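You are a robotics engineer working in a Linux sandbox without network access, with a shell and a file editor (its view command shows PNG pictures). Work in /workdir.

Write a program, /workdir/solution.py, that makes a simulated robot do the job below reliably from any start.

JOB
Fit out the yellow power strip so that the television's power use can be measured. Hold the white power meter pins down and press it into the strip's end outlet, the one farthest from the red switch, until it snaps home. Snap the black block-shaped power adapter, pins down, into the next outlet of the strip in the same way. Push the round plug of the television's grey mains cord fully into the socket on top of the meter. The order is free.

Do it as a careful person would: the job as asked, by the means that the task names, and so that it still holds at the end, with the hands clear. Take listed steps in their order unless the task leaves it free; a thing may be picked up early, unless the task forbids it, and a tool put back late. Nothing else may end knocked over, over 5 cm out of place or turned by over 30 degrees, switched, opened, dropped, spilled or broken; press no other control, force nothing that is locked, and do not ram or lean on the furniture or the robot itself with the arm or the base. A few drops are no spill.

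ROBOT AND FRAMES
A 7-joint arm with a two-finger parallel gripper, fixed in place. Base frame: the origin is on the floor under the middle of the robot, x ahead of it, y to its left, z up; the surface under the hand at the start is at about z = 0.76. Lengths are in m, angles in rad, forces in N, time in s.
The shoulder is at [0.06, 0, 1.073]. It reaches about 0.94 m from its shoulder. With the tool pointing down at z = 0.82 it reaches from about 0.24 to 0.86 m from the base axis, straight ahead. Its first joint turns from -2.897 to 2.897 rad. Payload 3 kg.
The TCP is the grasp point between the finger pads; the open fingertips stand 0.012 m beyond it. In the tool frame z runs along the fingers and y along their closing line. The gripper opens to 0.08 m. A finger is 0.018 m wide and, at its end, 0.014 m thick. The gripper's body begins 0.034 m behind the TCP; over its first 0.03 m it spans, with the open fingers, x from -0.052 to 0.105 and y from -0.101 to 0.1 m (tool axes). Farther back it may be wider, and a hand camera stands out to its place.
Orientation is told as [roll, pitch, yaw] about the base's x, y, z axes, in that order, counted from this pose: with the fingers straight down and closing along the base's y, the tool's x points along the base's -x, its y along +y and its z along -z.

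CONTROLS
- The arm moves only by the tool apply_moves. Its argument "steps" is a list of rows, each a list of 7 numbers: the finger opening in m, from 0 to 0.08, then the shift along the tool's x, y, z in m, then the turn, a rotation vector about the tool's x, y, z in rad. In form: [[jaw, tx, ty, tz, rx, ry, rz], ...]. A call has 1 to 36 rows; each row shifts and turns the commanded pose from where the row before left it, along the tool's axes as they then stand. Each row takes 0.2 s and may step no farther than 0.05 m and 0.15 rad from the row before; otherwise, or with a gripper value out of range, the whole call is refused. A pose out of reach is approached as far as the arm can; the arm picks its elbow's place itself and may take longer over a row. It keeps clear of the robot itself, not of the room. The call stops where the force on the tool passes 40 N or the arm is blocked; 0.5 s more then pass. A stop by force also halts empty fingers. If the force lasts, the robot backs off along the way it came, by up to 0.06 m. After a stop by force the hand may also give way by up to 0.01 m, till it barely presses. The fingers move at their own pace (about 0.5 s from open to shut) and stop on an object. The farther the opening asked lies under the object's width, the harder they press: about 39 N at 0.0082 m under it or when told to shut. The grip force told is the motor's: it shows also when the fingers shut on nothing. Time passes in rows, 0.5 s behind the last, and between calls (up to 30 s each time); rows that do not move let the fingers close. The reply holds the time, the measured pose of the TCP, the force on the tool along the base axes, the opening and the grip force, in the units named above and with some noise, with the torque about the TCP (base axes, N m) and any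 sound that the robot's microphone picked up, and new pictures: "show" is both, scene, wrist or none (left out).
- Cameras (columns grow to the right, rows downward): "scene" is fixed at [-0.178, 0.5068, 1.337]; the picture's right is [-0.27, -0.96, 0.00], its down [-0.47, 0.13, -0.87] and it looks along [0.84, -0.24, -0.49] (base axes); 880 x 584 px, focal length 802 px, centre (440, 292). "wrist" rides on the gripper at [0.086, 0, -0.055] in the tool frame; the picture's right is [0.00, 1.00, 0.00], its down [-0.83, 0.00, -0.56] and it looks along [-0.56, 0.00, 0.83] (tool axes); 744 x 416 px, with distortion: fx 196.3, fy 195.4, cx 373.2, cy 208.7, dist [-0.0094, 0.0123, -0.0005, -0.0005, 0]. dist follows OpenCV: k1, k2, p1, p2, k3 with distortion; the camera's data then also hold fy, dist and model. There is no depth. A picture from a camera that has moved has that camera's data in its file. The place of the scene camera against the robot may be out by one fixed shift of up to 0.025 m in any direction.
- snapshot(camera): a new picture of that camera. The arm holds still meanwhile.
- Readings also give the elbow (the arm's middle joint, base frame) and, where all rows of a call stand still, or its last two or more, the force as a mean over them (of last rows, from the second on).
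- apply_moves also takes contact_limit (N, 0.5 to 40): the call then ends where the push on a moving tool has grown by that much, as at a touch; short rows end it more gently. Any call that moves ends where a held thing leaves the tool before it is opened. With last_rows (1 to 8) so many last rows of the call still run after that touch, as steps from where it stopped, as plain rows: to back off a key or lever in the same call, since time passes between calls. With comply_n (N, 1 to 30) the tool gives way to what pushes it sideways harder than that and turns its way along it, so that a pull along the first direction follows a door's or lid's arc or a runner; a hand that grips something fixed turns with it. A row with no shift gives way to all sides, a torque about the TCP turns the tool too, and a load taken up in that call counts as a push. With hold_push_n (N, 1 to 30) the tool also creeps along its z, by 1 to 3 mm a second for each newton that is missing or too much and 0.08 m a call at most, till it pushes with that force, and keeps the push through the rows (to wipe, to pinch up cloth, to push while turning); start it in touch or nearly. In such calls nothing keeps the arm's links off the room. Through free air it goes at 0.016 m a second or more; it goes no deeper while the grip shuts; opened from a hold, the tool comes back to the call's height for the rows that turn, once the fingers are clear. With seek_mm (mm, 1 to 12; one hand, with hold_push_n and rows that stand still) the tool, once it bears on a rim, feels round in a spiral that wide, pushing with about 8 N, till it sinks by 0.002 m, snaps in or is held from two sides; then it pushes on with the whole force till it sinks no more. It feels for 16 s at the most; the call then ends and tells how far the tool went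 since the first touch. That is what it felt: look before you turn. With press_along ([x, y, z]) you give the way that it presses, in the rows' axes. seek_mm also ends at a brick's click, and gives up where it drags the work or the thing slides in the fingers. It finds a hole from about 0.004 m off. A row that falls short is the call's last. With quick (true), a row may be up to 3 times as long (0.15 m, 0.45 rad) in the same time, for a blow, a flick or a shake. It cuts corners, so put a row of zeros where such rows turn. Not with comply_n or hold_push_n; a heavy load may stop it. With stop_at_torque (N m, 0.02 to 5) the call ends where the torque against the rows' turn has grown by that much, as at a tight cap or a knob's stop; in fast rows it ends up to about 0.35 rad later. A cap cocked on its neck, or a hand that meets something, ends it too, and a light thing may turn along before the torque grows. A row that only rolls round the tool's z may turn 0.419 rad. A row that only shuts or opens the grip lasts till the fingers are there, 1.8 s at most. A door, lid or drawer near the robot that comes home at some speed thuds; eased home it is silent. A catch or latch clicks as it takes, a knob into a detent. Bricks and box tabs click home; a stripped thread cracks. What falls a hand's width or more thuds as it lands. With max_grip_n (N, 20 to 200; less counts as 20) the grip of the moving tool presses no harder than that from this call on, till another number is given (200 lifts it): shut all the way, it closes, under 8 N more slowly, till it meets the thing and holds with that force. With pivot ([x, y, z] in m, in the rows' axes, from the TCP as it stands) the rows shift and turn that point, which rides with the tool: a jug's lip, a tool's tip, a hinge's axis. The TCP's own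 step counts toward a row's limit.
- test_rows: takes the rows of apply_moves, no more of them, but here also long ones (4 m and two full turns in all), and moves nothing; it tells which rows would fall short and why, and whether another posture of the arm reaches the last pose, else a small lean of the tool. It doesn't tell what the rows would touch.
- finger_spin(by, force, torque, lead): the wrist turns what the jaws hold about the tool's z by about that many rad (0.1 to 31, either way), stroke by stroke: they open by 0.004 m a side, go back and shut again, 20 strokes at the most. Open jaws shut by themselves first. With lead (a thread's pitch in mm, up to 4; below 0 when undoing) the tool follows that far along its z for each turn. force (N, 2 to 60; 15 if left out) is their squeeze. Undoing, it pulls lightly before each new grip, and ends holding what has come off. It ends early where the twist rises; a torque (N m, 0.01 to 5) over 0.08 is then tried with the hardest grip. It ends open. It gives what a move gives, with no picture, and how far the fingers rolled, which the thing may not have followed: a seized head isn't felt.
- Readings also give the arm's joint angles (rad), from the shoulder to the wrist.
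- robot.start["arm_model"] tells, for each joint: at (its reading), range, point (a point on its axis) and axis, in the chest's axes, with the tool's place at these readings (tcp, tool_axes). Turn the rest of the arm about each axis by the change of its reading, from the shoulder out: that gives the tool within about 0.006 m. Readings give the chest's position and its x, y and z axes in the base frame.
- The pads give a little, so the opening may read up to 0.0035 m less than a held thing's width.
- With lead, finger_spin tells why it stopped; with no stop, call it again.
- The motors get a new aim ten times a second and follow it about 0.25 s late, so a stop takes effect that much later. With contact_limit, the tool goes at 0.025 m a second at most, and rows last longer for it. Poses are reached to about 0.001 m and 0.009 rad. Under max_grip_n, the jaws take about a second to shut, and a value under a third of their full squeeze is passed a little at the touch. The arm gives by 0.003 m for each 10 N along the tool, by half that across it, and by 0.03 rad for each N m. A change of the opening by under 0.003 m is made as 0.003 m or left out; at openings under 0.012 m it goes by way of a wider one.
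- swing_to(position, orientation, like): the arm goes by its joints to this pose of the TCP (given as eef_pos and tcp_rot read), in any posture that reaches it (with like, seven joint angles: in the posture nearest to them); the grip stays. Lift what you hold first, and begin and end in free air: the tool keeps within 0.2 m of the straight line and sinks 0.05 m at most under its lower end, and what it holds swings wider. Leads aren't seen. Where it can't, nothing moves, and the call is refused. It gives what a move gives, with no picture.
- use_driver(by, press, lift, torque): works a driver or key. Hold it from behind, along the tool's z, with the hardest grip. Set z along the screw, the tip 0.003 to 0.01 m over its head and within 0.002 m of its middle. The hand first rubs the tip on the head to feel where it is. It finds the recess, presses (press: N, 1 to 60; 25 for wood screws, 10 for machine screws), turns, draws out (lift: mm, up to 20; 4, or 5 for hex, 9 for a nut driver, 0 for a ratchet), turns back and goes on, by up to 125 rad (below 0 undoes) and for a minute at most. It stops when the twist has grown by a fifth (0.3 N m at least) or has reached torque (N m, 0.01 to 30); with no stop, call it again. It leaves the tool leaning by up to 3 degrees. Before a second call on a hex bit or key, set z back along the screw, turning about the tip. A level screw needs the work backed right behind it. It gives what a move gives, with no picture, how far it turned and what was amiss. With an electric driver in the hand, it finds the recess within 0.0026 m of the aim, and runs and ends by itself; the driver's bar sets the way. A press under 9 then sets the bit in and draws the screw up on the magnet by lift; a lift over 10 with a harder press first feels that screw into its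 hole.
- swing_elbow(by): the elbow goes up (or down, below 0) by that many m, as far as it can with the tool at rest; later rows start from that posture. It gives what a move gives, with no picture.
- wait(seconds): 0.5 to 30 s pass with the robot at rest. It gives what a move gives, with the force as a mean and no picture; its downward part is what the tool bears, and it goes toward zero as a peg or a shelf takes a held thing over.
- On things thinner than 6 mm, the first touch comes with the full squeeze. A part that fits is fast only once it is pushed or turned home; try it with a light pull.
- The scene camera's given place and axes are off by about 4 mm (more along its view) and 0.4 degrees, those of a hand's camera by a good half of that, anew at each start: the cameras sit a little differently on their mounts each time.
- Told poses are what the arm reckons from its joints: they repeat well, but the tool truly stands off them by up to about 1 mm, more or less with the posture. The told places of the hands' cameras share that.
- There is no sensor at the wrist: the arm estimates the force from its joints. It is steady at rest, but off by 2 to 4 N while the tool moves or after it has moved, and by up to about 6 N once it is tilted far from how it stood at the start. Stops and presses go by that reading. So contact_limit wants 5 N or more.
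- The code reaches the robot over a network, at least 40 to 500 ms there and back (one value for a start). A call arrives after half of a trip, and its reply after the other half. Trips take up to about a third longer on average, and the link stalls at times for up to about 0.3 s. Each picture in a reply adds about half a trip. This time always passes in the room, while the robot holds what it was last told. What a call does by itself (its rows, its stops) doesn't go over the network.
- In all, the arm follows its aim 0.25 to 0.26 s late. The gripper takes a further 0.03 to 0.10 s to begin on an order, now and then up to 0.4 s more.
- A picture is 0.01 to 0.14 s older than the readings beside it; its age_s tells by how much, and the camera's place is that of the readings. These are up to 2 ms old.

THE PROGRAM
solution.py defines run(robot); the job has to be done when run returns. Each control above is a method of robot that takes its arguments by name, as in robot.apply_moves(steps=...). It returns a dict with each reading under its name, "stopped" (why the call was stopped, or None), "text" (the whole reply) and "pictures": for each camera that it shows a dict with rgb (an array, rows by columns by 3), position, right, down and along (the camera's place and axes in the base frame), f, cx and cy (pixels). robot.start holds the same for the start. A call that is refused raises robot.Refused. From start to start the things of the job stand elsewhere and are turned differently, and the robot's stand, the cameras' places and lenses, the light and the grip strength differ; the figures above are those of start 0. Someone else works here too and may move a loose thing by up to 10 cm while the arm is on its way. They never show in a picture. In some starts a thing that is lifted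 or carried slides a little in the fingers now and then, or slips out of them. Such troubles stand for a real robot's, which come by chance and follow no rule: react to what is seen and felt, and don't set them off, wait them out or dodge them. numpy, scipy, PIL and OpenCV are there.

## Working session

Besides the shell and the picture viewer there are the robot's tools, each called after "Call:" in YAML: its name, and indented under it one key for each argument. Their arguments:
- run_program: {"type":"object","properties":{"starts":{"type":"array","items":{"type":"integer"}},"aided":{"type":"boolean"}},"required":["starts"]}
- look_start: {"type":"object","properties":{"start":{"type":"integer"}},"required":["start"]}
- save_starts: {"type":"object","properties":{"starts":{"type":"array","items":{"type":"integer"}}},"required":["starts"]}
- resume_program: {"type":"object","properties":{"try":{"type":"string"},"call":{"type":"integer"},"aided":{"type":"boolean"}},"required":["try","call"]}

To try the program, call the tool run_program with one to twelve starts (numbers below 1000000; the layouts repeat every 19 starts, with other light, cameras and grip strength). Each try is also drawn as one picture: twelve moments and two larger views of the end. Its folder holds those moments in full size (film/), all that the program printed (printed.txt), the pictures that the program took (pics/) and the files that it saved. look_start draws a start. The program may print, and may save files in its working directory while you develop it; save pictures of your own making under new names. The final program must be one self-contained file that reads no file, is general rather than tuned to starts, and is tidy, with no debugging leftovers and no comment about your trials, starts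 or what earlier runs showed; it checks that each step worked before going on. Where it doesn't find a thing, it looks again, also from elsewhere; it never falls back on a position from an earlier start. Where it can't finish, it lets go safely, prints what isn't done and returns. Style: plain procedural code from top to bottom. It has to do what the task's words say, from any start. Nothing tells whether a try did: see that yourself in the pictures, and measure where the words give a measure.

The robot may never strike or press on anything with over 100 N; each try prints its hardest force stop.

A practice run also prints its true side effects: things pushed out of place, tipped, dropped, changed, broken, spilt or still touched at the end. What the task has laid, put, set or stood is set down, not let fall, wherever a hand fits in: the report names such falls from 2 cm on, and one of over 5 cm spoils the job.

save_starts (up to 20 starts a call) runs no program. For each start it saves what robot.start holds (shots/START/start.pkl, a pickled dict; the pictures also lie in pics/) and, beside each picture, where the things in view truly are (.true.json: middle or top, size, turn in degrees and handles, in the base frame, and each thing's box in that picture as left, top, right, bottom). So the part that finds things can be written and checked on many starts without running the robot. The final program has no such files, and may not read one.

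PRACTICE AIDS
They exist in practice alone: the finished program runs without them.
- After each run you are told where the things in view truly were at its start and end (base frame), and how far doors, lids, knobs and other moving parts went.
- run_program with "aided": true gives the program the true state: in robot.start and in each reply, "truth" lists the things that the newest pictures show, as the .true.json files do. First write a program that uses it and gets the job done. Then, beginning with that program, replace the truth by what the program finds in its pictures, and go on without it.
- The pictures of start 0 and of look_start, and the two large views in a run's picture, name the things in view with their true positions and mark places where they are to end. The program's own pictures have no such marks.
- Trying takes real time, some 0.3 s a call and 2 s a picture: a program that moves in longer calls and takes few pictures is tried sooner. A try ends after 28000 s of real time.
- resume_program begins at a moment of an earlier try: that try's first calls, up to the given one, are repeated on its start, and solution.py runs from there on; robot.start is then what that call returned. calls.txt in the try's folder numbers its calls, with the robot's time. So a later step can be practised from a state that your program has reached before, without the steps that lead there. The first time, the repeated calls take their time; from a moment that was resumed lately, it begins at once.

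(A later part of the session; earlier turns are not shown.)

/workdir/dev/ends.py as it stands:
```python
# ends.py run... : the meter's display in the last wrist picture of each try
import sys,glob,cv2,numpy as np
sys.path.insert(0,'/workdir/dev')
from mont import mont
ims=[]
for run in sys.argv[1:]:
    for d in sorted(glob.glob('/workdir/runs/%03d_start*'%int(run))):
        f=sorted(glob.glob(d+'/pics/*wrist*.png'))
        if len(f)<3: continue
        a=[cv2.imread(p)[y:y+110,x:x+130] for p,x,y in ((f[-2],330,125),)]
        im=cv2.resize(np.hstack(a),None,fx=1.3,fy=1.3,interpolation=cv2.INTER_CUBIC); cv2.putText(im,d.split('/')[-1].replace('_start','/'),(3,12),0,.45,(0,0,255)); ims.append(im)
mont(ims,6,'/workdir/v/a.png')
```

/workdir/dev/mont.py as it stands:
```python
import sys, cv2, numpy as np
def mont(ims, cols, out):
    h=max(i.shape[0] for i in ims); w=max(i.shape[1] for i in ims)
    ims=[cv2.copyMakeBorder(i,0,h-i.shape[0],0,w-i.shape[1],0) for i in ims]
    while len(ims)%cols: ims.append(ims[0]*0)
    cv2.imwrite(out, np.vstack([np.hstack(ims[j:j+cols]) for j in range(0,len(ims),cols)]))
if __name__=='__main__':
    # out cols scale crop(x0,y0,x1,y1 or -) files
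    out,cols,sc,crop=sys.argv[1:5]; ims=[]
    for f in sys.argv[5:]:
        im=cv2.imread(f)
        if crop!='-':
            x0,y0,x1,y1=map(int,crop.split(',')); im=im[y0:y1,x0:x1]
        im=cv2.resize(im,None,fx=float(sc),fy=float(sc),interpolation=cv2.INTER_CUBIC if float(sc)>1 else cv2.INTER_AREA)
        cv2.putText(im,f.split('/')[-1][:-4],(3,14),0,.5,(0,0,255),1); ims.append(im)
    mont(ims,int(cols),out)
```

Call:
run_program:
  starts: [2019,2020,2021,2022,2023,2024,2025,2026,2027,2028,2029,2030]
  aided: false

```text
start 2019: the program ran to its end; ended at 611 s after 321 calls; force stops 0; side effects: none; picture: runs/064_start2019/film.png
truly, at the start (base frame, m): second board outlet middle [0.528, 0.605, 0.794], turned -33.0 degrees; right board outlet middle [0.635, 0.536, 0.794], turned -33.0 degrees; television plug middle [0.695, 0.335, 0.794], turned 168.0 degrees; meter outlet middle [0.462, 0.372, 0.82], turned -52.0 degrees; light pen plug middle [0.767, 0.203, 0.767], turned 45.0 degrees
truly, at the end (base frame, m): television plug middle [0.638, 0.534, 0.857], turned -33.0 degrees; meter outlet middle [0.638, 0.534, 0.838], turned -33.0 degrees; meter reset key middle [0.612, 0.573, 0.84], slid to -0.0 (shut 0.0, open 0.001); meter mode key middle [0.592, 0.586, 0.84], slid to -0.0 (shut 0.0, open 0.001); power meter middle [0.607, 0.553, 0.809], turned -33.0 degrees; power adapter middle [0.526, 0.602, 0.811], turned -33.0 degrees; power board middle [0.514, 0.614, 0.777], turned -33.0 degrees; gamepad plug middle [0.791, 0.557, 0.791], turned -91.0 degrees; console power switch middle [0.897, 0.47, 0.832], slid to 0.012 (shut 0.0, open 0.012); gamepad cord middle [0.808, 0.63, 0.767]; game cartridge middle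 [0.936, 0.509, 0.828], turned -91.0 degrees; power board switch middle [0.383, 0.699, 0.796], turned to 12.0 degrees (shut -12.0, open 12.0); sixteen-bit game console middle [0.926, 0.509, 0.794], turned -91.0 degrees; phono plug middle [0.753, 0.771, 0.765], turned -35.0 degrees; adapter cord middle [0.819, 0.735, 0.771]; phono plug middle [0.766, 0.786, 0.765], turned -27.0 degrees
truly, parts that move: meter reset key slides from 0 (shut) to 1 (open) mm: -0 at the start, -0 to -0 on the way, -0 at the end; meter mode key slides from 0 (shut) to 1 (open) mm: -0 at the start, -0 to -0 on the way, -0 at the end; console reset button slides from 0 (shut) to 3 (open) mm: -0 at the start, -0 to -0 on the way, -0 at the end; power board switch turns from -12 (shut) to 12 (open) degrees: 12 at the start, 12 to 12 on the way, 12 at the end; console power switch slides from 0 (shut) to 12 (open) mm: 12 at the start, 12 to 12 on the way, 12 at the end; television remote power key slides from 0 (shut) to 1 (open) mm: -0 at the start, -0 to -0 on the way, -0 at the end; television remote source key slides from 0 (shut) to 1 (open) mm: -0 at the start, -0 to -0 on the way, -0 at the end; television remote one key slides from 0 (shut) to 1 (open) mm: -0 at the start, -0 to -0 on the way, -0 at the end
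The adapter is plugged in.
The power meter is plugged in.
The television plug is plugged in.

start 2020: the program ran to its end; ended at 545 s after 316 calls; force stops 0; side effects: none; picture: runs/064_start2020/film.png
truly, at the start (base frame, m): second board outlet middle [0.458, 0.535, 0.794], turned -33.0 degrees; right board outlet middle [0.565, 0.465, 0.794], turned -33.0 degrees; television plug middle [0.54, 0.33, 0.783], turned 62.0 degrees; meter outlet middle [0.391, 0.301, 0.82], turned -52.0 degrees; meter reset key middle [0.381, 0.346, 0.81], slid to -0.0 (shut 0.0, open 0.001); meter mode key middle [0.366, 0.364, 0.804], slid to -0.0 (shut 0.0, open 0.001); power meter middle [0.374, 0.323, 0.782], turned -52.0 degrees; power adapter middle [0.344, 0.471, 0.791], turned -45.0 degrees; power board middle [0.443, 0.544, 0.777], turned -33.0 degrees; power board switch middle [0.312, 0.628, 0.796], turned to 12.0 degrees (shut -12.0, open 12.0)
truly, at the end (base frame, m): television plug middle [0.569, 0.466, 0.857], turned -32.0 degrees; meter outlet middle [0.569, 0.466, 0.838], turned -32.0 degrees; meter reset key middle [0.543, 0.505, 0.84], slid to -0.0 (shut 0.0, open 0.001); meter mode key middle [0.523, 0.518, 0.84], slid to -0.0 (shut 0.0, open 0.001); power meter middle [0.538, 0.485, 0.809], turned -32.0 degrees; power adapter middle [0.456, 0.533, 0.811], turned -32.0 degrees; gamepad plug middle [0.72, 0.486, 0.791], turned -91.0 degrees; power board middle [0.444, 0.545, 0.777], turned -32.0 degrees; gamepad cord middle [0.737, 0.559, 0.767]; console power switch middle [0.827, 0.399, 0.832], slid to 0.012 (shut 0.0, open 0.012); console reset button middle [0.826, 0.367, 0.831], slid to -0.0 (shut 0.0, open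 0.003); game cartridge middle [0.866, 0.438, 0.828], turned -91.0 degrees; phono plug middle [0.683, 0.7, 0.765], turned -37.0 degrees; sixteen-bit game console middle [0.856, 0.438, 0.794], turned -91.0 degrees; adapter cord middle [0.749, 0.665, 0.771]; phono plug middle [0.696, 0.715, 0.765], turned -27.0 degrees
truly, parts that move: meter reset key slides from 0 (shut) to 1 (open) mm: -0 at the start, -0 to -0 on the way, -0 at the end; meter mode key slides from 0 (shut) to 1 (open) mm: -0 at the start, -0 to -0 on the way, -0 at the end; power board switch turns from -12 (shut) to 12 (open) degrees: 12 at the start, 12 to 12 on the way, 12 at the end; console power switch slides from 0 (shut) to 12 (open) mm: 12 at the start, 12 to 12 on the way, 12 at the end; console reset button slides from 0 (shut) to 3 (open) mm: -0 at the start, -0 to -0 on the way, -0 at the end
The adapter is plugged in.
The power meter is plugged in.
The television plug is plugged in.

start 2021: the program ran to its end; ended at 735 s after 429 calls; force stops 0; side effects: none; picture: runs/064_start2021/film.png
truly, at the start (base frame, m): second board outlet middle [0.493, 0.57, 0.794], turned -33.0 degrees; right board outlet middle [0.6, 0.5, 0.794], turned -33.0 degrees; television plug middle [0.601, 0.346, 0.783], turned 63.0 degrees; meter outlet middle [0.427, 0.336, 0.82], turned -52.0 degrees; meter mode key middle [0.402, 0.4, 0.804], slid to -0.0 (shut 0.0, open 0.001); meter reset key middle [0.416, 0.381, 0.81], slid to -0.0 (shut 0.0, open 0.001); power adapter middle [0.379, 0.506, 0.791], turned -45.0 degrees; power meter middle [0.409, 0.359, 0.782], turned -52.0 degrees
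truly, at the end (base frame, m): television plug middle [0.603, 0.499, 0.858], turned -33.0 degrees; meter outlet middle [0.602, 0.497, 0.838], turned -33.0 degrees; meter reset key middle [0.577, 0.537, 0.84], slid to -0.0 (shut 0.0, open 0.001); meter mode key middle [0.556, 0.55, 0.84], slid to -0.0 (shut 0.0, open 0.001); power meter middle [0.572, 0.517, 0.809], turned -33.0 degrees; power adapter middle [0.491, 0.566, 0.811], turned -33.0 degrees; gamepad plug middle [0.756, 0.521, 0.791], turned -91.0 degrees; power board middle [0.478, 0.578, 0.777], turned -33.0 degrees; console power switch middle [0.862, 0.434, 0.832], slid to 0.012 (shut 0.0, open 0.012); gamepad cord middle [0.772, 0.595, 0.767]; console reset button middle [0.862, 0.402, 0.831], slid to -0.0 (shut 0.0, open 0.003); game cartridge middle [0.901, 0.474, 0.828], turned -91.0 degrees; sixteen-bit game console middle [0.891, 0.474, 0.794], turned -91.0 degrees; phono plug middle [0.718, 0.735, 0.765], turned -36.0 degrees; adapter cord middle [0.783, 0.7, 0.771]; power board switch middle [0.348, 0.663, 0.796], turned to 12.0 degrees (shut -12.0, open 12.0)
truly, parts that move: meter mode key slides from 0 (shut) to 1 (open) mm: -0 at the start, -0 to -0 on the way, -0 at the end; meter reset key slides from 0 (shut) to 1 (open) mm: -0 at the start, -0 to -0 on the way, -0 at the end; power board switch turns from -12 (shut) to 12 (open) degrees: 12 at the start, 12 to 12 on the way, 12 at the end; universal remote louder key slides from 0 (shut) to 1 (open) mm: -0 at the start, -0 to -0 on the way, -0 at the end; console power switch slides from 0 (shut) to 12 (open) mm: 12 at the start, 12 to 12 on the way, 12 at the end; console reset button slides from 0 (shut) to 3 (open) mm: -0 at the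 start, -0 to -0 on the way, -0 at the end; universal remote mute key slides from 0 (shut) to 1 (open) mm: -0 at the start, -0 to -0 on the way, -0 at the end; television remote power key slides from 0 (shut) to 1 (open) mm: -0 at the start, -0 to -0 on the way, -0 at the end
Starting afresh: the television plug is not between the fingers.
Starting afresh: the television plug has swung in the fingers.
The adapter is plugged in.
The power meter is plugged in.
The television plug is plugged in.

start 2022: the program ran to its end; ended at 504 s after 287 calls; force stops 0; side effects: none; picture: runs/064_start2022/film.png
truly, at the start (base frame, m): second board outlet middle [0.493, 0.57, 0.794], turned -33.0 degrees; right board outlet middle [0.6, 0.5, 0.794], turned -33.0 degrees; television plug middle [0.745, 0.271, 0.793], turned 78.0 degrees; meter outlet middle [0.427, 0.336, 0.82], turned -52.0 degrees; meter reset key middle [0.416, 0.381, 0.81], slid to -0.0 (shut 0.0, open 0.001); meter mode key middle [0.402, 0.4, 0.804], slid to -0.0 (shut 0.0, open 0.001); power meter middle [0.409, 0.359, 0.782], turned -52.0 degrees; power adapter middle [0.379, 0.506, 0.791], turned -45.0 degrees
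truly, at the end (base frame, m): television plug middle [0.604, 0.499, 0.857], turned -34.0 degrees; meter outlet middle [0.603, 0.498, 0.838], turned -34.0 degrees; meter reset key middle [0.578, 0.538, 0.84], slid to -0.0 (shut 0.0, open 0.001); meter mode key middle [0.558, 0.552, 0.84], slid to -0.0 (shut 0.0, open 0.001); power meter middle [0.573, 0.518, 0.809], turned -34.0 degrees; power adapter middle [0.491, 0.566, 0.811], turned -33.0 degrees; gamepad plug middle [0.756, 0.521, 0.791], turned -91.0 degrees; power board middle [0.479, 0.579, 0.777], turned -33.0 degrees; console power switch middle [0.862, 0.434, 0.832], slid to 0.012 (shut 0.0, open 0.012); gamepad cord middle [0.772, 0.595, 0.767]; game cartridge middle [0.901, 0.474, 0.828], turned -91.0 degrees; sixteen-bit game console middle [0.891, 0.474, 0.794], turned -91.0 degrees; phono plug middle [0.718, 0.735, 0.765], turned -37.0 degrees; adapter cord middle [0.784, 0.7, 0.771]; phono plug middle [0.731, 0.75, 0.765], turned -27.0 degrees; phono plug middle [0.849, 0.312, 0.765], turned 163.0 degrees
truly, parts that move: meter reset key slides from 0 (shut) to 1 (open) mm: -0 at the start, -0 to -0 on the way, -0 at the end; meter mode key slides from 0 (shut) to 1 (open) mm: -0 at the start, -0 to -0 on the way, -0 at the end; power board switch turns from -12 (shut) to 12 (open) degrees: 12 at the start, 12 to 12 on the way, 12 at the end; console power switch slides from 0 (shut) to 12 (open) mm: 12 at the start, 12 to 12 on the way, 12 at the end; console reset button slides from 0 (shut) to 3 (open) mm: -0 at the start, -0 to -0 on the way, -0 at the end; universal remote mute key slides from 0 (shut) to 1 (open) mm: -0 at the start, -0 to -0 on the way, -0 at the end; universal remote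 louder key slides from 0 (shut) to 1 (open) mm: -0 at the start, -0 to -0 on the way, -0 at the end; television remote power key slides from 0 (shut) to 1 (open) mm: -0 at the start, -0 to -0 on the way, -0 at the end
The adapter is plugged in.
The power meter is plugged in.
The television plug is plugged in.

start 2023: the program ran to its end; ended at 667 s after 303 calls; force stops 0; side effects: none; picture: runs/064_start2023/film.png
truly, at the start (base frame, m): second board outlet middle [0.528, 0.535, 0.794], turned -33.0 degrees; right board outlet middle [0.635, 0.465, 0.794], turned -33.0 degrees; television plug middle [0.664, 0.383, 0.793], turned -105.0 degrees; meter outlet middle [0.462, 0.301, 0.82], turned -52.0 degrees; meter reset key middle [0.451, 0.346, 0.81], slid to -0.0 (shut 0.0, open 0.001); meter mode key middle [0.437, 0.365, 0.804], slid to -0.0 (shut 0.0, open 0.001); power meter middle [0.445, 0.323, 0.782], turned -52.0 degrees; power adapter middle [0.414, 0.471, 0.791], turned -45.0 degrees
truly, at the end (base frame, m): television plug middle [0.643, 0.47, 0.857], turned -32.0 degrees; meter outlet middle [0.643, 0.469, 0.838], turned -32.0 degrees; meter reset key middle [0.617, 0.509, 0.84], slid to -0.0 (shut 0.0, open 0.001); meter mode key middle [0.596, 0.521, 0.84], slid to -0.0 (shut 0.0, open 0.001); power meter middle [0.612, 0.489, 0.809], turned -32.0 degrees; power adapter middle [0.53, 0.536, 0.811], turned -32.0 degrees; gamepad plug middle [0.791, 0.486, 0.791], turned -91.0 degrees; power board middle [0.517, 0.548, 0.777], turned -32.0 degrees; gamepad cord middle [0.808, 0.56, 0.767]; console power switch middle [0.897, 0.399, 0.832], slid to 0.012 (shut 0.0, open 0.012); console reset button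 middle [0.897, 0.367, 0.831], slid to -0.0 (shut 0.0, open 0.003); game cartridge middle [0.936, 0.439, 0.828], turned -91.0 degrees; phono plug middle [0.753, 0.7, 0.765], turned -35.0 degrees; sixteen-bit game console middle [0.926, 0.439, 0.794], turned -91.0 degrees; adapter cord middle [0.819, 0.665, 0.771]; phono plug middle [0.766, 0.715, 0.765], turned -27.0 degrees
truly, parts that move: meter reset key slides from 0 (shut) to 1 (open) mm: -0 at the start, -0 to -0 on the way, -0 at the end; meter mode key slides from 0 (shut) to 1 (open) mm: -0 at the start, -0 to -0 on the way, -0 at the end; power board switch turns from -12 (shut) to 12 (open) degrees: 12 at the start, 12 to 12 on the way, 12 at the end; console power switch slides from 0 (shut) to 12 (open) mm: 12 at the start, 12 to 12 on the way, 12 at the end; console reset button slides from 0 (shut) to 3 (open) mm: -0 at the start, -0 to -0 on the way, -0 at the end; universal remote mute key slides from 0 (shut) to 1 (open) mm: -0 at the start, -0 to -0 on the way, -0 at the end; universal remote louder key slides from 0 (shut) to 1 (open) mm: -0 at the start, -0 to -0 on the way, -0 at the end
The adapter is plugged in.
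The power meter is plugged in.
The television plug is plugged in.

start 2024: the program ran to its end; ended at 544 s after 315 calls; force stops 0; side effects: none; picture: runs/064_start2024/film.png
truly, at the start (base frame, m): second board outlet middle [0.458, 0.535, 0.794], turned -33.0 degrees; right board outlet middle [0.565, 0.465, 0.794], turned -33.0 degrees; television plug middle [0.474, 0.344, 0.793], turned -153.0 degrees; meter outlet middle [0.396, 0.302, 0.82], turned -50.0 degrees; meter reset key middle [0.384, 0.346, 0.81], slid to -0.0 (shut 0.0, open 0.001); power meter middle [0.378, 0.323, 0.782], turned -50.0 degrees; meter mode key middle [0.369, 0.364, 0.804], slid to -0.0 (shut 0.0, open 0.001); light pen plug middle [0.696, 0.132, 0.767], turned 45.0 degrees; power adapter middle [0.344, 0.471, 0.791], turned -45.0 degrees; television mains cord middle [0.822, 0.166, 0.787]; power board middle [0.443, 0.544, 0.777], turned -33.0 degrees; light pen middle [0.793, 0.093, 0.767], turned -45.0 degrees; console reset button middle [0.826, 0.367, 0.831], slid to -0.0 (shut 0.0, open 0.003)
truly, at the end (base frame, m): television plug middle [0.568, 0.465, 0.857], turned -33.0 degrees; meter outlet middle [0.567, 0.463, 0.838], turned -33.0 degrees; meter reset key middle [0.542, 0.503, 0.84], slid to -0.0 (shut 0.0, open 0.001); meter mode key middle [0.522, 0.516, 0.84], slid to -0.0 (shut 0.0, open 0.001); power meter middle [0.537, 0.483, 0.809], turned -33.0 degrees; power adapter middle [0.456, 0.532, 0.811], turned -33.0 degrees; gamepad plug middle [0.72, 0.486, 0.791], turned -91.0 degrees; power board middle [0.443, 0.544, 0.777], turned -33.0 degrees; console power switch middle [0.827, 0.399, 0.832], slid to 0.012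 (shut 0.0, open 0.012); gamepad cord middle [0.737, 0.559, 0.767]; console reset button middle [0.826, 0.367, 0.831], slid to -0.0 (shut 0.0, open 0.003); game cartridge middle [0.866, 0.438, 0.828], turned -91.0 degrees; phono plug middle [0.683, 0.7, 0.765], turned -37.0 degrees; sixteen-bit game console middle [0.856, 0.438, 0.794], turned -91.0 degrees; adapter cord middle [0.748, 0.665, 0.771]; phono plug middle [0.696, 0.715, 0.765], turned -27.0 degrees
truly, parts that move: meter reset key slides from 0 (shut) to 1 (open) mm: -0 at the start, -0 to -0 on the way, -0 at the end; meter mode key slides from 0 (shut) to 1 (open) mm: -0 at the start, -0 to -0 on the way, -0 at the end; console reset button slides from 0 (shut) to 3 (open) mm: -0 at the start, -0 to -0 on the way, -0 at the end; power board switch turns from -12 (shut) to 12 (open) degrees: 12 at the start, 12 to 12 on the way, 12 at the end; console power switch slides from 0 (shut) to 12 (open) mm: 12 at the start, 12 to 12 on the way, 12 at the end; universal remote mute key slides from 0 (shut) to 1 (open) mm: -0 at the start, -0 to -0 on the way, -0 at the end; universal remote louder key slides from 0 (shut) to 1 (open) mm: -0 at the start, -0 to -0 on the way, -0 at the end
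The adapter is plugged in.
The power meter is plugged in.
The television plug is plugged in.

start 2025: the program ran to its end; ended at 1082 s after 494 calls; force stops 0; side effects: none; picture: runs/064_start2025/film.png
truly, at the start (base frame, m): second board outlet middle [0.493, 0.57, 0.794], turned -33.0 degrees; right board outlet middle [0.6, 0.5, 0.794], turned -33.0 degrees; television plug middle [0.497, 0.233, 0.793], turned -105.0 degrees; meter outlet middle [0.427, 0.337, 0.82], turned -52.0 degrees
truly, at the end (base frame, m): television plug middle [0.603, 0.5, 0.857], turned -33.0 degrees; meter outlet middle [0.602, 0.499, 0.838], turned -33.0 degrees; meter reset key middle [0.577, 0.538, 0.84], slid to -0.0 (shut 0.0, open 0.001); meter mode key middle [0.557, 0.551, 0.84], slid to -0.0 (shut 0.0, open 0.001); power meter middle [0.572, 0.518, 0.809], turned -33.0 degrees; power adapter middle [0.491, 0.567, 0.811], turned -33.0 degrees; gamepad plug middle [0.756, 0.521, 0.791], turned -91.0 degrees; power board middle [0.478, 0.579, 0.777], turned -33.0 degrees; console power switch middle [0.862, 0.435, 0.832], slid to 0.012 (shut 0.0, open 0.012); gamepad cord middle [0.772, 0.595, 0.767]; console reset button middle [0.862, 0.403, 0.831], slid to -0.0 (shut 0.0, open 0.003); game cartridge middle [0.901, 0.474, 0.828], turned -91.0 degrees; sixteen-bit game console middle [0.891, 0.474, 0.794], turned -91.0 degrees; phono plug middle [0.718, 0.736, 0.765], turned -37.0 degrees; adapter cord middle [0.783, 0.701, 0.771]; phono plug middle [0.731, 0.75, 0.765], turned -27.0 degrees
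truly, parts that move: television remote power key slides from 0 (shut) to 1 (open) mm: -0 at the start, -0 to -0 on the way, -0 at the end; console reset button slides from 0 (shut) to 3 (open) mm: -0 at the start, -0 to -0 on the way, -0 at the end; television remote one key slides from 0 (shut) to 1 (open) mm: -0 at the start, -0 to -0 on the way, -0 at the end; television remote source key slides from 0 (shut) to 1 (open) mm: -0 at the start, -0 to -0 on the way, -0 at the end; meter reset key slides from 0 (shut) to 1 (open) mm: -0 at the start, -0 to -0 on the way, -0 at the end; television remote two key slides from 0 (shut) to 1 (open) mm: -0 at the start, -0 to -0 on the way, -0 at the end; television remote four key slides from 0 (shut) to 1 (open) mm: -0 at the start, -0 to -0 on the way, -0 at the end; meter mode key slides from 0 (shut) to 1 (open) mm: -0 at the start, -0 to -0 on the way, -0 at the end
Starting afresh: the pins of the television plug do not find the slots.
The adapter is plugged in.
The power meter is plugged in.
The television plug is plugged in.

start 2026: the program ran to its end; ended at 525 s after 296 calls; force stops 0; side effects: none; picture: runs/064_start2026/film.png
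truly, at the start (base frame, m): second board outlet middle [0.493, 0.57, 0.794], turned -33.0 degrees; right board outlet middle [0.6, 0.5, 0.794], turned -33.0 degrees; television plug middle [0.507, 0.196, 0.793], turned 96.0 degrees; meter outlet middle [0.427, 0.336, 0.82], turned -52.0 degrees; meter reset key middle [0.416, 0.381, 0.81], slid to -0.0 (shut 0.0, open 0.001); power meter middle [0.409, 0.359, 0.782], turned -52.0 degrees; meter mode key middle [0.402, 0.4, 0.804], slid to -0.0 (shut 0.0, open 0.001); power adapter middle [0.379, 0.506, 0.791], turned -45.0 degrees; light pen plug middle [0.732, 0.168, 0.767], turned 45.0 degrees
truly, at the end (base frame, m): television plug middle [0.602, 0.498, 0.858], turned -34.0 degrees; meter outlet middle [0.602, 0.497, 0.838], turned -34.0 degrees; meter reset key middle [0.577, 0.537, 0.84], slid to -0.0 (shut 0.0, open 0.001); meter mode key middle [0.558, 0.551, 0.84], slid to -0.0 (shut 0.0, open 0.001); power meter middle [0.572, 0.517, 0.809], turned -34.0 degrees; power adapter middle [0.49, 0.565, 0.811], turned -33.0 degrees; gamepad plug middle [0.756, 0.521, 0.791], turned -91.0 degrees; power board middle [0.478, 0.578, 0.777], turned -33.0 degrees; console power switch middle [0.862, 0.434, 0.832], slid to 0.012 (shut 0.0, open 0.012); gamepad cord middle [0.772, 0.595, 0.767]; console reset button middle [0.862, 0.402, 0.831], slid to -0.0 (shut 0.0, open 0.003); game cartridge middle [0.901, 0.474, 0.828], turned -91.0 degrees; sixteen-bit game console middle [0.891, 0.474, 0.794], turned -91.0 degrees; phono plug middle [0.718, 0.735, 0.765], turned -35.0 degrees; adapter cord middle [0.784, 0.699, 0.771]; phono plug middle [0.731, 0.75, 0.765], turned -27.0 degrees
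truly, parts that move: meter reset key slides from 0 (shut) to 1 (open) mm: -0 at the start, -0 to -0 on the way, -0 at the end; meter mode key slides from 0 (shut) to 1 (open) mm: -0 at the start, -0 to -0 on the way, -0 at the end; power board switch turns from -12 (shut) to 12 (open) degrees: 12 at the start, 12 to 12 on the way, 12 at the end; console power switch slides from 0 (shut) to 12 (open) mm: 12 at the start, 12 to 12 on the way, 12 at the end; console reset button slides from 0 (shut) to 3 (open) mm: -0 at the start, -0 to -0 on the way, -0 at the end; television remote power key slides from 0 (shut) to 1 (open) mm: -0 at the start, -0 to -0 on the way, -0 at the end
The adapter is plugged in.
The power meter is plugged in.
The television plug is plugged in.

start 2027: the program ran to its end; ended at 647 s after 371 calls; force stops 0; side effects: none; picture: runs/064_start2027/film.png
truly, at the start (base frame, m): second board outlet middle [0.493, 0.57, 0.794], turned -33.0 degrees; right board outlet middle [0.6, 0.5, 0.794], turned -33.0 degrees; television plug middle [0.533, 0.294, 0.786], turned 165.0 degrees; meter outlet middle [0.427, 0.337, 0.82], turned -52.0 degrees; meter reset key middle [0.416, 0.382, 0.81], slid to -0.0 (shut 0.0, open 0.001); meter mode key middle [0.402, 0.4, 0.804], slid to -0.0 (shut 0.0, open 0.001); power meter middle [0.409, 0.359, 0.782], turned -52.0 degrees; power adapter middle [0.379, 0.506, 0.791], turned -45.0 degrees; power board middle [0.478, 0.579, 0.777], turned -33.0 degrees; power board switch middle [0.347, 0.664, 0.796], turned to 12.0 degrees (shut -12.0, open 12.0)
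truly, at the end (base frame, m): television plug middle [0.603, 0.499, 0.857], turned -33.0 degrees; meter outlet middle [0.602, 0.498, 0.838], turned -33.0 degrees; meter reset key middle [0.577, 0.538, 0.84], slid to -0.0 (shut 0.0, open 0.001); meter mode key middle [0.557, 0.551, 0.84], slid to -0.0 (shut 0.0, open 0.001); power meter middle [0.572, 0.518, 0.809], turned -33.0 degrees; power adapter middle [0.491, 0.567, 0.811], turned -33.0 degrees; gamepad plug middle [0.756, 0.521, 0.791], turned -91.0 degrees; power board middle [0.479, 0.579, 0.777], turned -33.0 degrees; console power switch middle [0.862, 0.435, 0.832], slid to 0.012 (shut 0.0, open 0.012); gamepad cord middle [0.772, 0.595, 0.767]; console reset button middle [0.862, 0.403, 0.831], slid to -0.0 (shut 0.0, open 0.003); game cartridge middle [0.901, 0.474, 0.828], turned -91.0 degrees; sixteen-bit game console middle [0.891, 0.474, 0.794], turned -91.0 degrees; phono plug middle [0.718, 0.736, 0.765], turned -36.0 degrees; adapter cord middle [0.783, 0.7, 0.771]; power board switch middle [0.348, 0.664, 0.796], turned to 12.0 degrees (shut -12.0, open 12.0)
truly, parts that move: meter reset key slides from 0 (shut) to 1 (open) mm: -0 at the start, -0 to -0 on the way, -0 at the end; meter mode key slides from 0 (shut) to 1 (open) mm: -0 at the start, -0 to -0 on the way, -0 at the end; power board switch turns from -12 (shut) to 12 (open) degrees: 12 at the start, 12 to 12 on the way, 12 at the end; console reset button slides from 0 (shut) to 3 (open) mm: -0 at the start, -0 to -0 on the way, -0 at the end; console power switch slides from 0 (shut) to 12 (open) mm: 12 at the start, 12 to 12 on the way, 12 at the end; universal remote mute key slides from 0 (shut) to 1 (open) mm: -0 at the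 start, -0 to -0 on the way, -0 at the end; television remote power key slides from 0 (shut) to 1 (open) mm: -0 at the start, -0 to -0 on the way, -0 at the end
Starting afresh: the television plug is not between the fingers.
The adapter is plugged in.
The power meter is plugged in.
The television plug is plugged in.

start 2028: the program ran to its end; ended at 592 s after 329 calls; force stops 0; side effects: none; picture: runs/064_start2028/film.png
truly, at the start (base frame, m): second board outlet middle [0.528, 0.605, 0.794], turned -33.0 degrees; right board outlet middle [0.635, 0.536, 0.794], turned -33.0 degrees; television plug middle [0.675, 0.225, 0.793], turned 122.0 degrees; meter outlet middle [0.462, 0.372, 0.82], turned -52.0 degrees; meter reset key middle [0.451, 0.417, 0.81], slid to -0.0 (shut 0.0, open 0.001); power meter middle [0.445, 0.394, 0.782], turned -52.0 degrees; meter mode key middle [0.437, 0.435, 0.804], slid to -0.0 (shut 0.0, open 0.001); power adapter middle [0.414, 0.542, 0.791], turned -45.0 degrees
truly, at the end (base frame, m): television plug middle [0.639, 0.534, 0.857], turned -34.0 degrees; meter outlet middle [0.638, 0.534, 0.838], turned -34.0 degrees; meter reset key middle [0.613, 0.574, 0.84], slid to -0.0 (shut 0.0, open 0.001); meter mode key middle [0.594, 0.587, 0.84], slid to -0.0 (shut 0.0, open 0.001); power meter middle [0.608, 0.554, 0.809], turned -34.0 degrees; power adapter middle [0.527, 0.602, 0.811], turned -33.0 degrees; power board middle [0.514, 0.614, 0.777], turned -33.0 degrees; gamepad plug middle [0.791, 0.557, 0.791], turned -91.0 degrees; console power switch middle [0.897, 0.47, 0.832], slid to 0.012 (shut 0.0, open 0.012); gamepad cord middle [0.808, 0.63, 0.767]; game cartridge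 middle [0.936, 0.509, 0.828], turned -91.0 degrees; power board switch middle [0.383, 0.699, 0.796], turned to 12.0 degrees (shut -12.0, open 12.0); sixteen-bit game console middle [0.926, 0.509, 0.794], turned -91.0 degrees; phono plug middle [0.753, 0.771, 0.765], turned -37.0 degrees; adapter cord middle [0.819, 0.736, 0.771]; phono plug middle [0.766, 0.786, 0.765], turned -27.0 degrees
truly, parts that move: meter reset key slides from 0 (shut) to 1 (open) mm: -0 at the start, -0 to -0 on the way, -0 at the end; meter mode key slides from 0 (shut) to 1 (open) mm: -0 at the start, -0 to -0 on the way, -0 at the end; power board switch turns from -12 (shut) to 12 (open) degrees: 12 at the start, 12 to 12 on the way, 12 at the end; universal remote mute key slides from 0 (shut) to 1 (open) mm: -0 at the start, -0 to -0 on the way, -0 at the end; console power switch slides from 0 (shut) to 12 (open) mm: 12 at the start, 12 to 12 on the way, 12 at the end; console reset button slides from 0 (shut) to 3 (open) mm: -0 at the start, -0 to -0 on the way, -0 at the end; universal remote louder key slides from 0 (shut) to 1 (open) mm: -0 at the start, -0 to -0 on the way, -0 at the end; television remote power key slides from 0 (shut) to 1 (open) mm: -0 at the start, -0 to -0 on the way, -0 at the end
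The adapter is plugged in.
The power meter is plugged in.
The television plug is plugged in.

start 2029: the program ran to its end; ended at 514 s after 301 calls; force stops 0; side effects: none; picture: runs/064_start2029/film.png
truly, at the start (base frame, m): second board outlet middle [0.493, 0.499, 0.794], turned -33.0 degrees; right board outlet middle [0.6, 0.429, 0.794], turned -33.0 degrees; television plug middle [0.456, 0.127, 0.793], turned 58.0 degrees; meter outlet middle [0.427, 0.266, 0.82], turned -52.0 degrees; light pen plug middle [0.732, 0.097, 0.767], turned 45.0 degrees; power meter middle [0.409, 0.288, 0.782], turned -52.0 degrees; meter reset key middle [0.416, 0.311, 0.81], slid to -0.0 (shut 0.0, open 0.001); meter mode key middle [0.402, 0.329, 0.804], slid to -0.0 (shut 0.0, open 0.001); light pen middle [0.828, 0.057, 0.767], turned -45.0 degrees
truly, at the end (base frame, m): television plug middle [0.604, 0.428, 0.857], turned -33.0 degrees; meter outlet middle [0.604, 0.427, 0.838], turned -33.0 degrees; meter reset key middle [0.579, 0.467, 0.84], slid to -0.0 (shut 0.0, open 0.001); meter mode key middle [0.559, 0.48, 0.84], slid to -0.0 (shut 0.0, open 0.001); power meter middle [0.573, 0.447, 0.809], turned -33.0 degrees; power adapter middle [0.492, 0.495, 0.811], turned -33.0 degrees; gamepad plug middle [0.756, 0.45, 0.791], turned -91.0 degrees; power board middle [0.48, 0.507, 0.777], turned -33.0 degrees; console power switch middle [0.862, 0.364, 0.832], slid to 0.012 (shut 0.0, open 0.012); gamepad cord middle [0.772, 0.524, 0.767]; console reset button middle [0.862, 0.332, 0.831], slid to -0.0 (shut 0.0, open 0.003); game cartridge middle [0.901, 0.403, 0.828], turned -91.0 degrees; sixteen-bit game console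 middle [0.891, 0.403, 0.794], turned -91.0 degrees; phono plug middle [0.718, 0.665, 0.765], turned -37.0 degrees; adapter cord middle [0.784, 0.63, 0.771]; phono plug middle [0.731, 0.679, 0.765], turned -27.0 degrees
truly, parts that move: meter reset key slides from 0 (shut) to 1 (open) mm: -0 at the start, -0 to -0 on the way, -0 at the end; meter mode key slides from 0 (shut) to 1 (open) mm: -0 at the start, -0 to -0 on the way, -0 at the end; console reset button slides from 0 (shut) to 3 (open) mm: -0 at the start, -0 to -0 on the way, -0 at the end; console power switch slides from 0 (shut) to 12 (open) mm: 12 at the start, 12 to 12 on the way, 12 at the end; television remote power key slides from 0 (shut) to 1 (open) mm: -0 at the start, -0 to -0 on the way, -0 at the end; power board switch turns from -12 (shut) to 12 (open) degrees: 12 at the start, 12 to 12 on the way, 12 at the end; television remote one key slides from 0 (shut) to 1 (open) mm: -0 at the start, -0 to -0 on the way, -0 at the end; television remote source key slides from 0 (shut) to 1 (open) mm: -0 at the start, -0 to -0 on the way, -0 at the end
The adapter is plugged in.
The power meter is plugged in.
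The television plug is plugged in.

start 2030: the program ran to its end; ended at 666 s after 359 calls; force stops 0; side effects: none; picture: runs/064_start2030/film.png
truly, at the start (base frame, m): second board outlet middle [0.493, 0.499, 0.794], turned -33.0 degrees; right board outlet middle [0.6, 0.43, 0.794], turned -33.0 degrees; television plug middle [0.508, 0.326, 0.793], turned -162.0 degrees; meter outlet middle [0.435, 0.272, 0.82], turned -49.0 degrees; power adapter middle [0.379, 0.436, 0.791], turned -45.0 degrees; meter mode key middle [0.407, 0.334, 0.804], slid to -0.0 (shut 0.0, open 0.001); power board switch middle [0.347, 0.593, 0.796], turned to 12.0 degrees (shut -12.0, open 12.0); meter reset key middle [0.423, 0.316, 0.81], slid to -0.0 (shut 0.0, open 0.001); power meter middle [0.417, 0.293, 0.782], turned -49.0 degrees; dust brush middle [-0.036, 0.672, 0.778], turned -31.0 degrees
truly, at the end (base frame, m): television plug middle [0.602, 0.428, 0.857], turned -33.0 degrees; meter outlet middle [0.602, 0.428, 0.838], turned -33.0 degrees; meter reset key middle [0.577, 0.468, 0.84], slid to -0.0 (shut 0.0, open 0.001); meter mode key middle [0.557, 0.481, 0.84], slid to -0.0 (shut 0.0, open 0.001); power meter middle [0.572, 0.448, 0.809], turned -33.0 degrees; power adapter middle [0.49, 0.496, 0.811], turned -33.0 degrees; gamepad plug middle [0.756, 0.451, 0.791], turned -91.0 degrees; power board middle [0.478, 0.508, 0.777], turned -33.0 degrees; console power switch middle [0.862, 0.364, 0.832], slid to 0.012 (shut 0.0, open 0.012); gamepad cord middle [0.772, 0.524, 0.767]; console reset button middle [0.862, 0.332, 0.831], slid to -0.0 (shut 0.0, open 0.003); game cartridge middle [0.901, 0.403, 0.828], turned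 -91.0 degrees; sixteen-bit game console middle [0.891, 0.403, 0.794], turned -91.0 degrees; phono plug middle [0.718, 0.665, 0.765], turned -35.0 degrees; adapter cord middle [0.783, 0.629, 0.771]; power board switch middle [0.347, 0.593, 0.796], turned to 12.0 degrees (shut -12.0, open 12.0)
truly, parts that move: meter mode key slides from 0 (shut) to 1 (open) mm: -0 at the start, -0 to -0 on the way, -0 at the end; power board switch turns from -12 (shut) to 12 (open) degrees: 12 at the start, 12 to 12 on the way, 12 at the end; meter reset key slides from 0 (shut) to 1 (open) mm: -0 at the start, -0 to -0 on the way, -0 at the end; console power switch slides from 0 (shut) to 12 (open) mm: 12 at the start, 12 to 12 on the way, 12 at the end; console reset button slides from 0 (shut) to 3 (open) mm: -0 at the start, -0 to -0 on the way, -0 at the end
The adapter is plugged in.
The power meter is plugged in.
The television plug is plugged in.
```

```bash
cd /workdir && python3 dev/ends.py 64 && for s in 2021 2025 2027; do echo == $s; grep -n 'left the tool\|thud\|heard' runs/064_start$s/moves.txt | cut -c1-200 | head -20; done; ls runs/064_start2021
```

```text
== 2021
== 2025
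== 2027
calls.txt
film
film.png
pics
printed.txt
solution.pygrep: runs/064_start2021/moves.txt: No such file or directory
grep: runs/064_start2025/moves.txt: No such file or directory
grep: runs/064_start2027/moves.txt: No such file or directory
```

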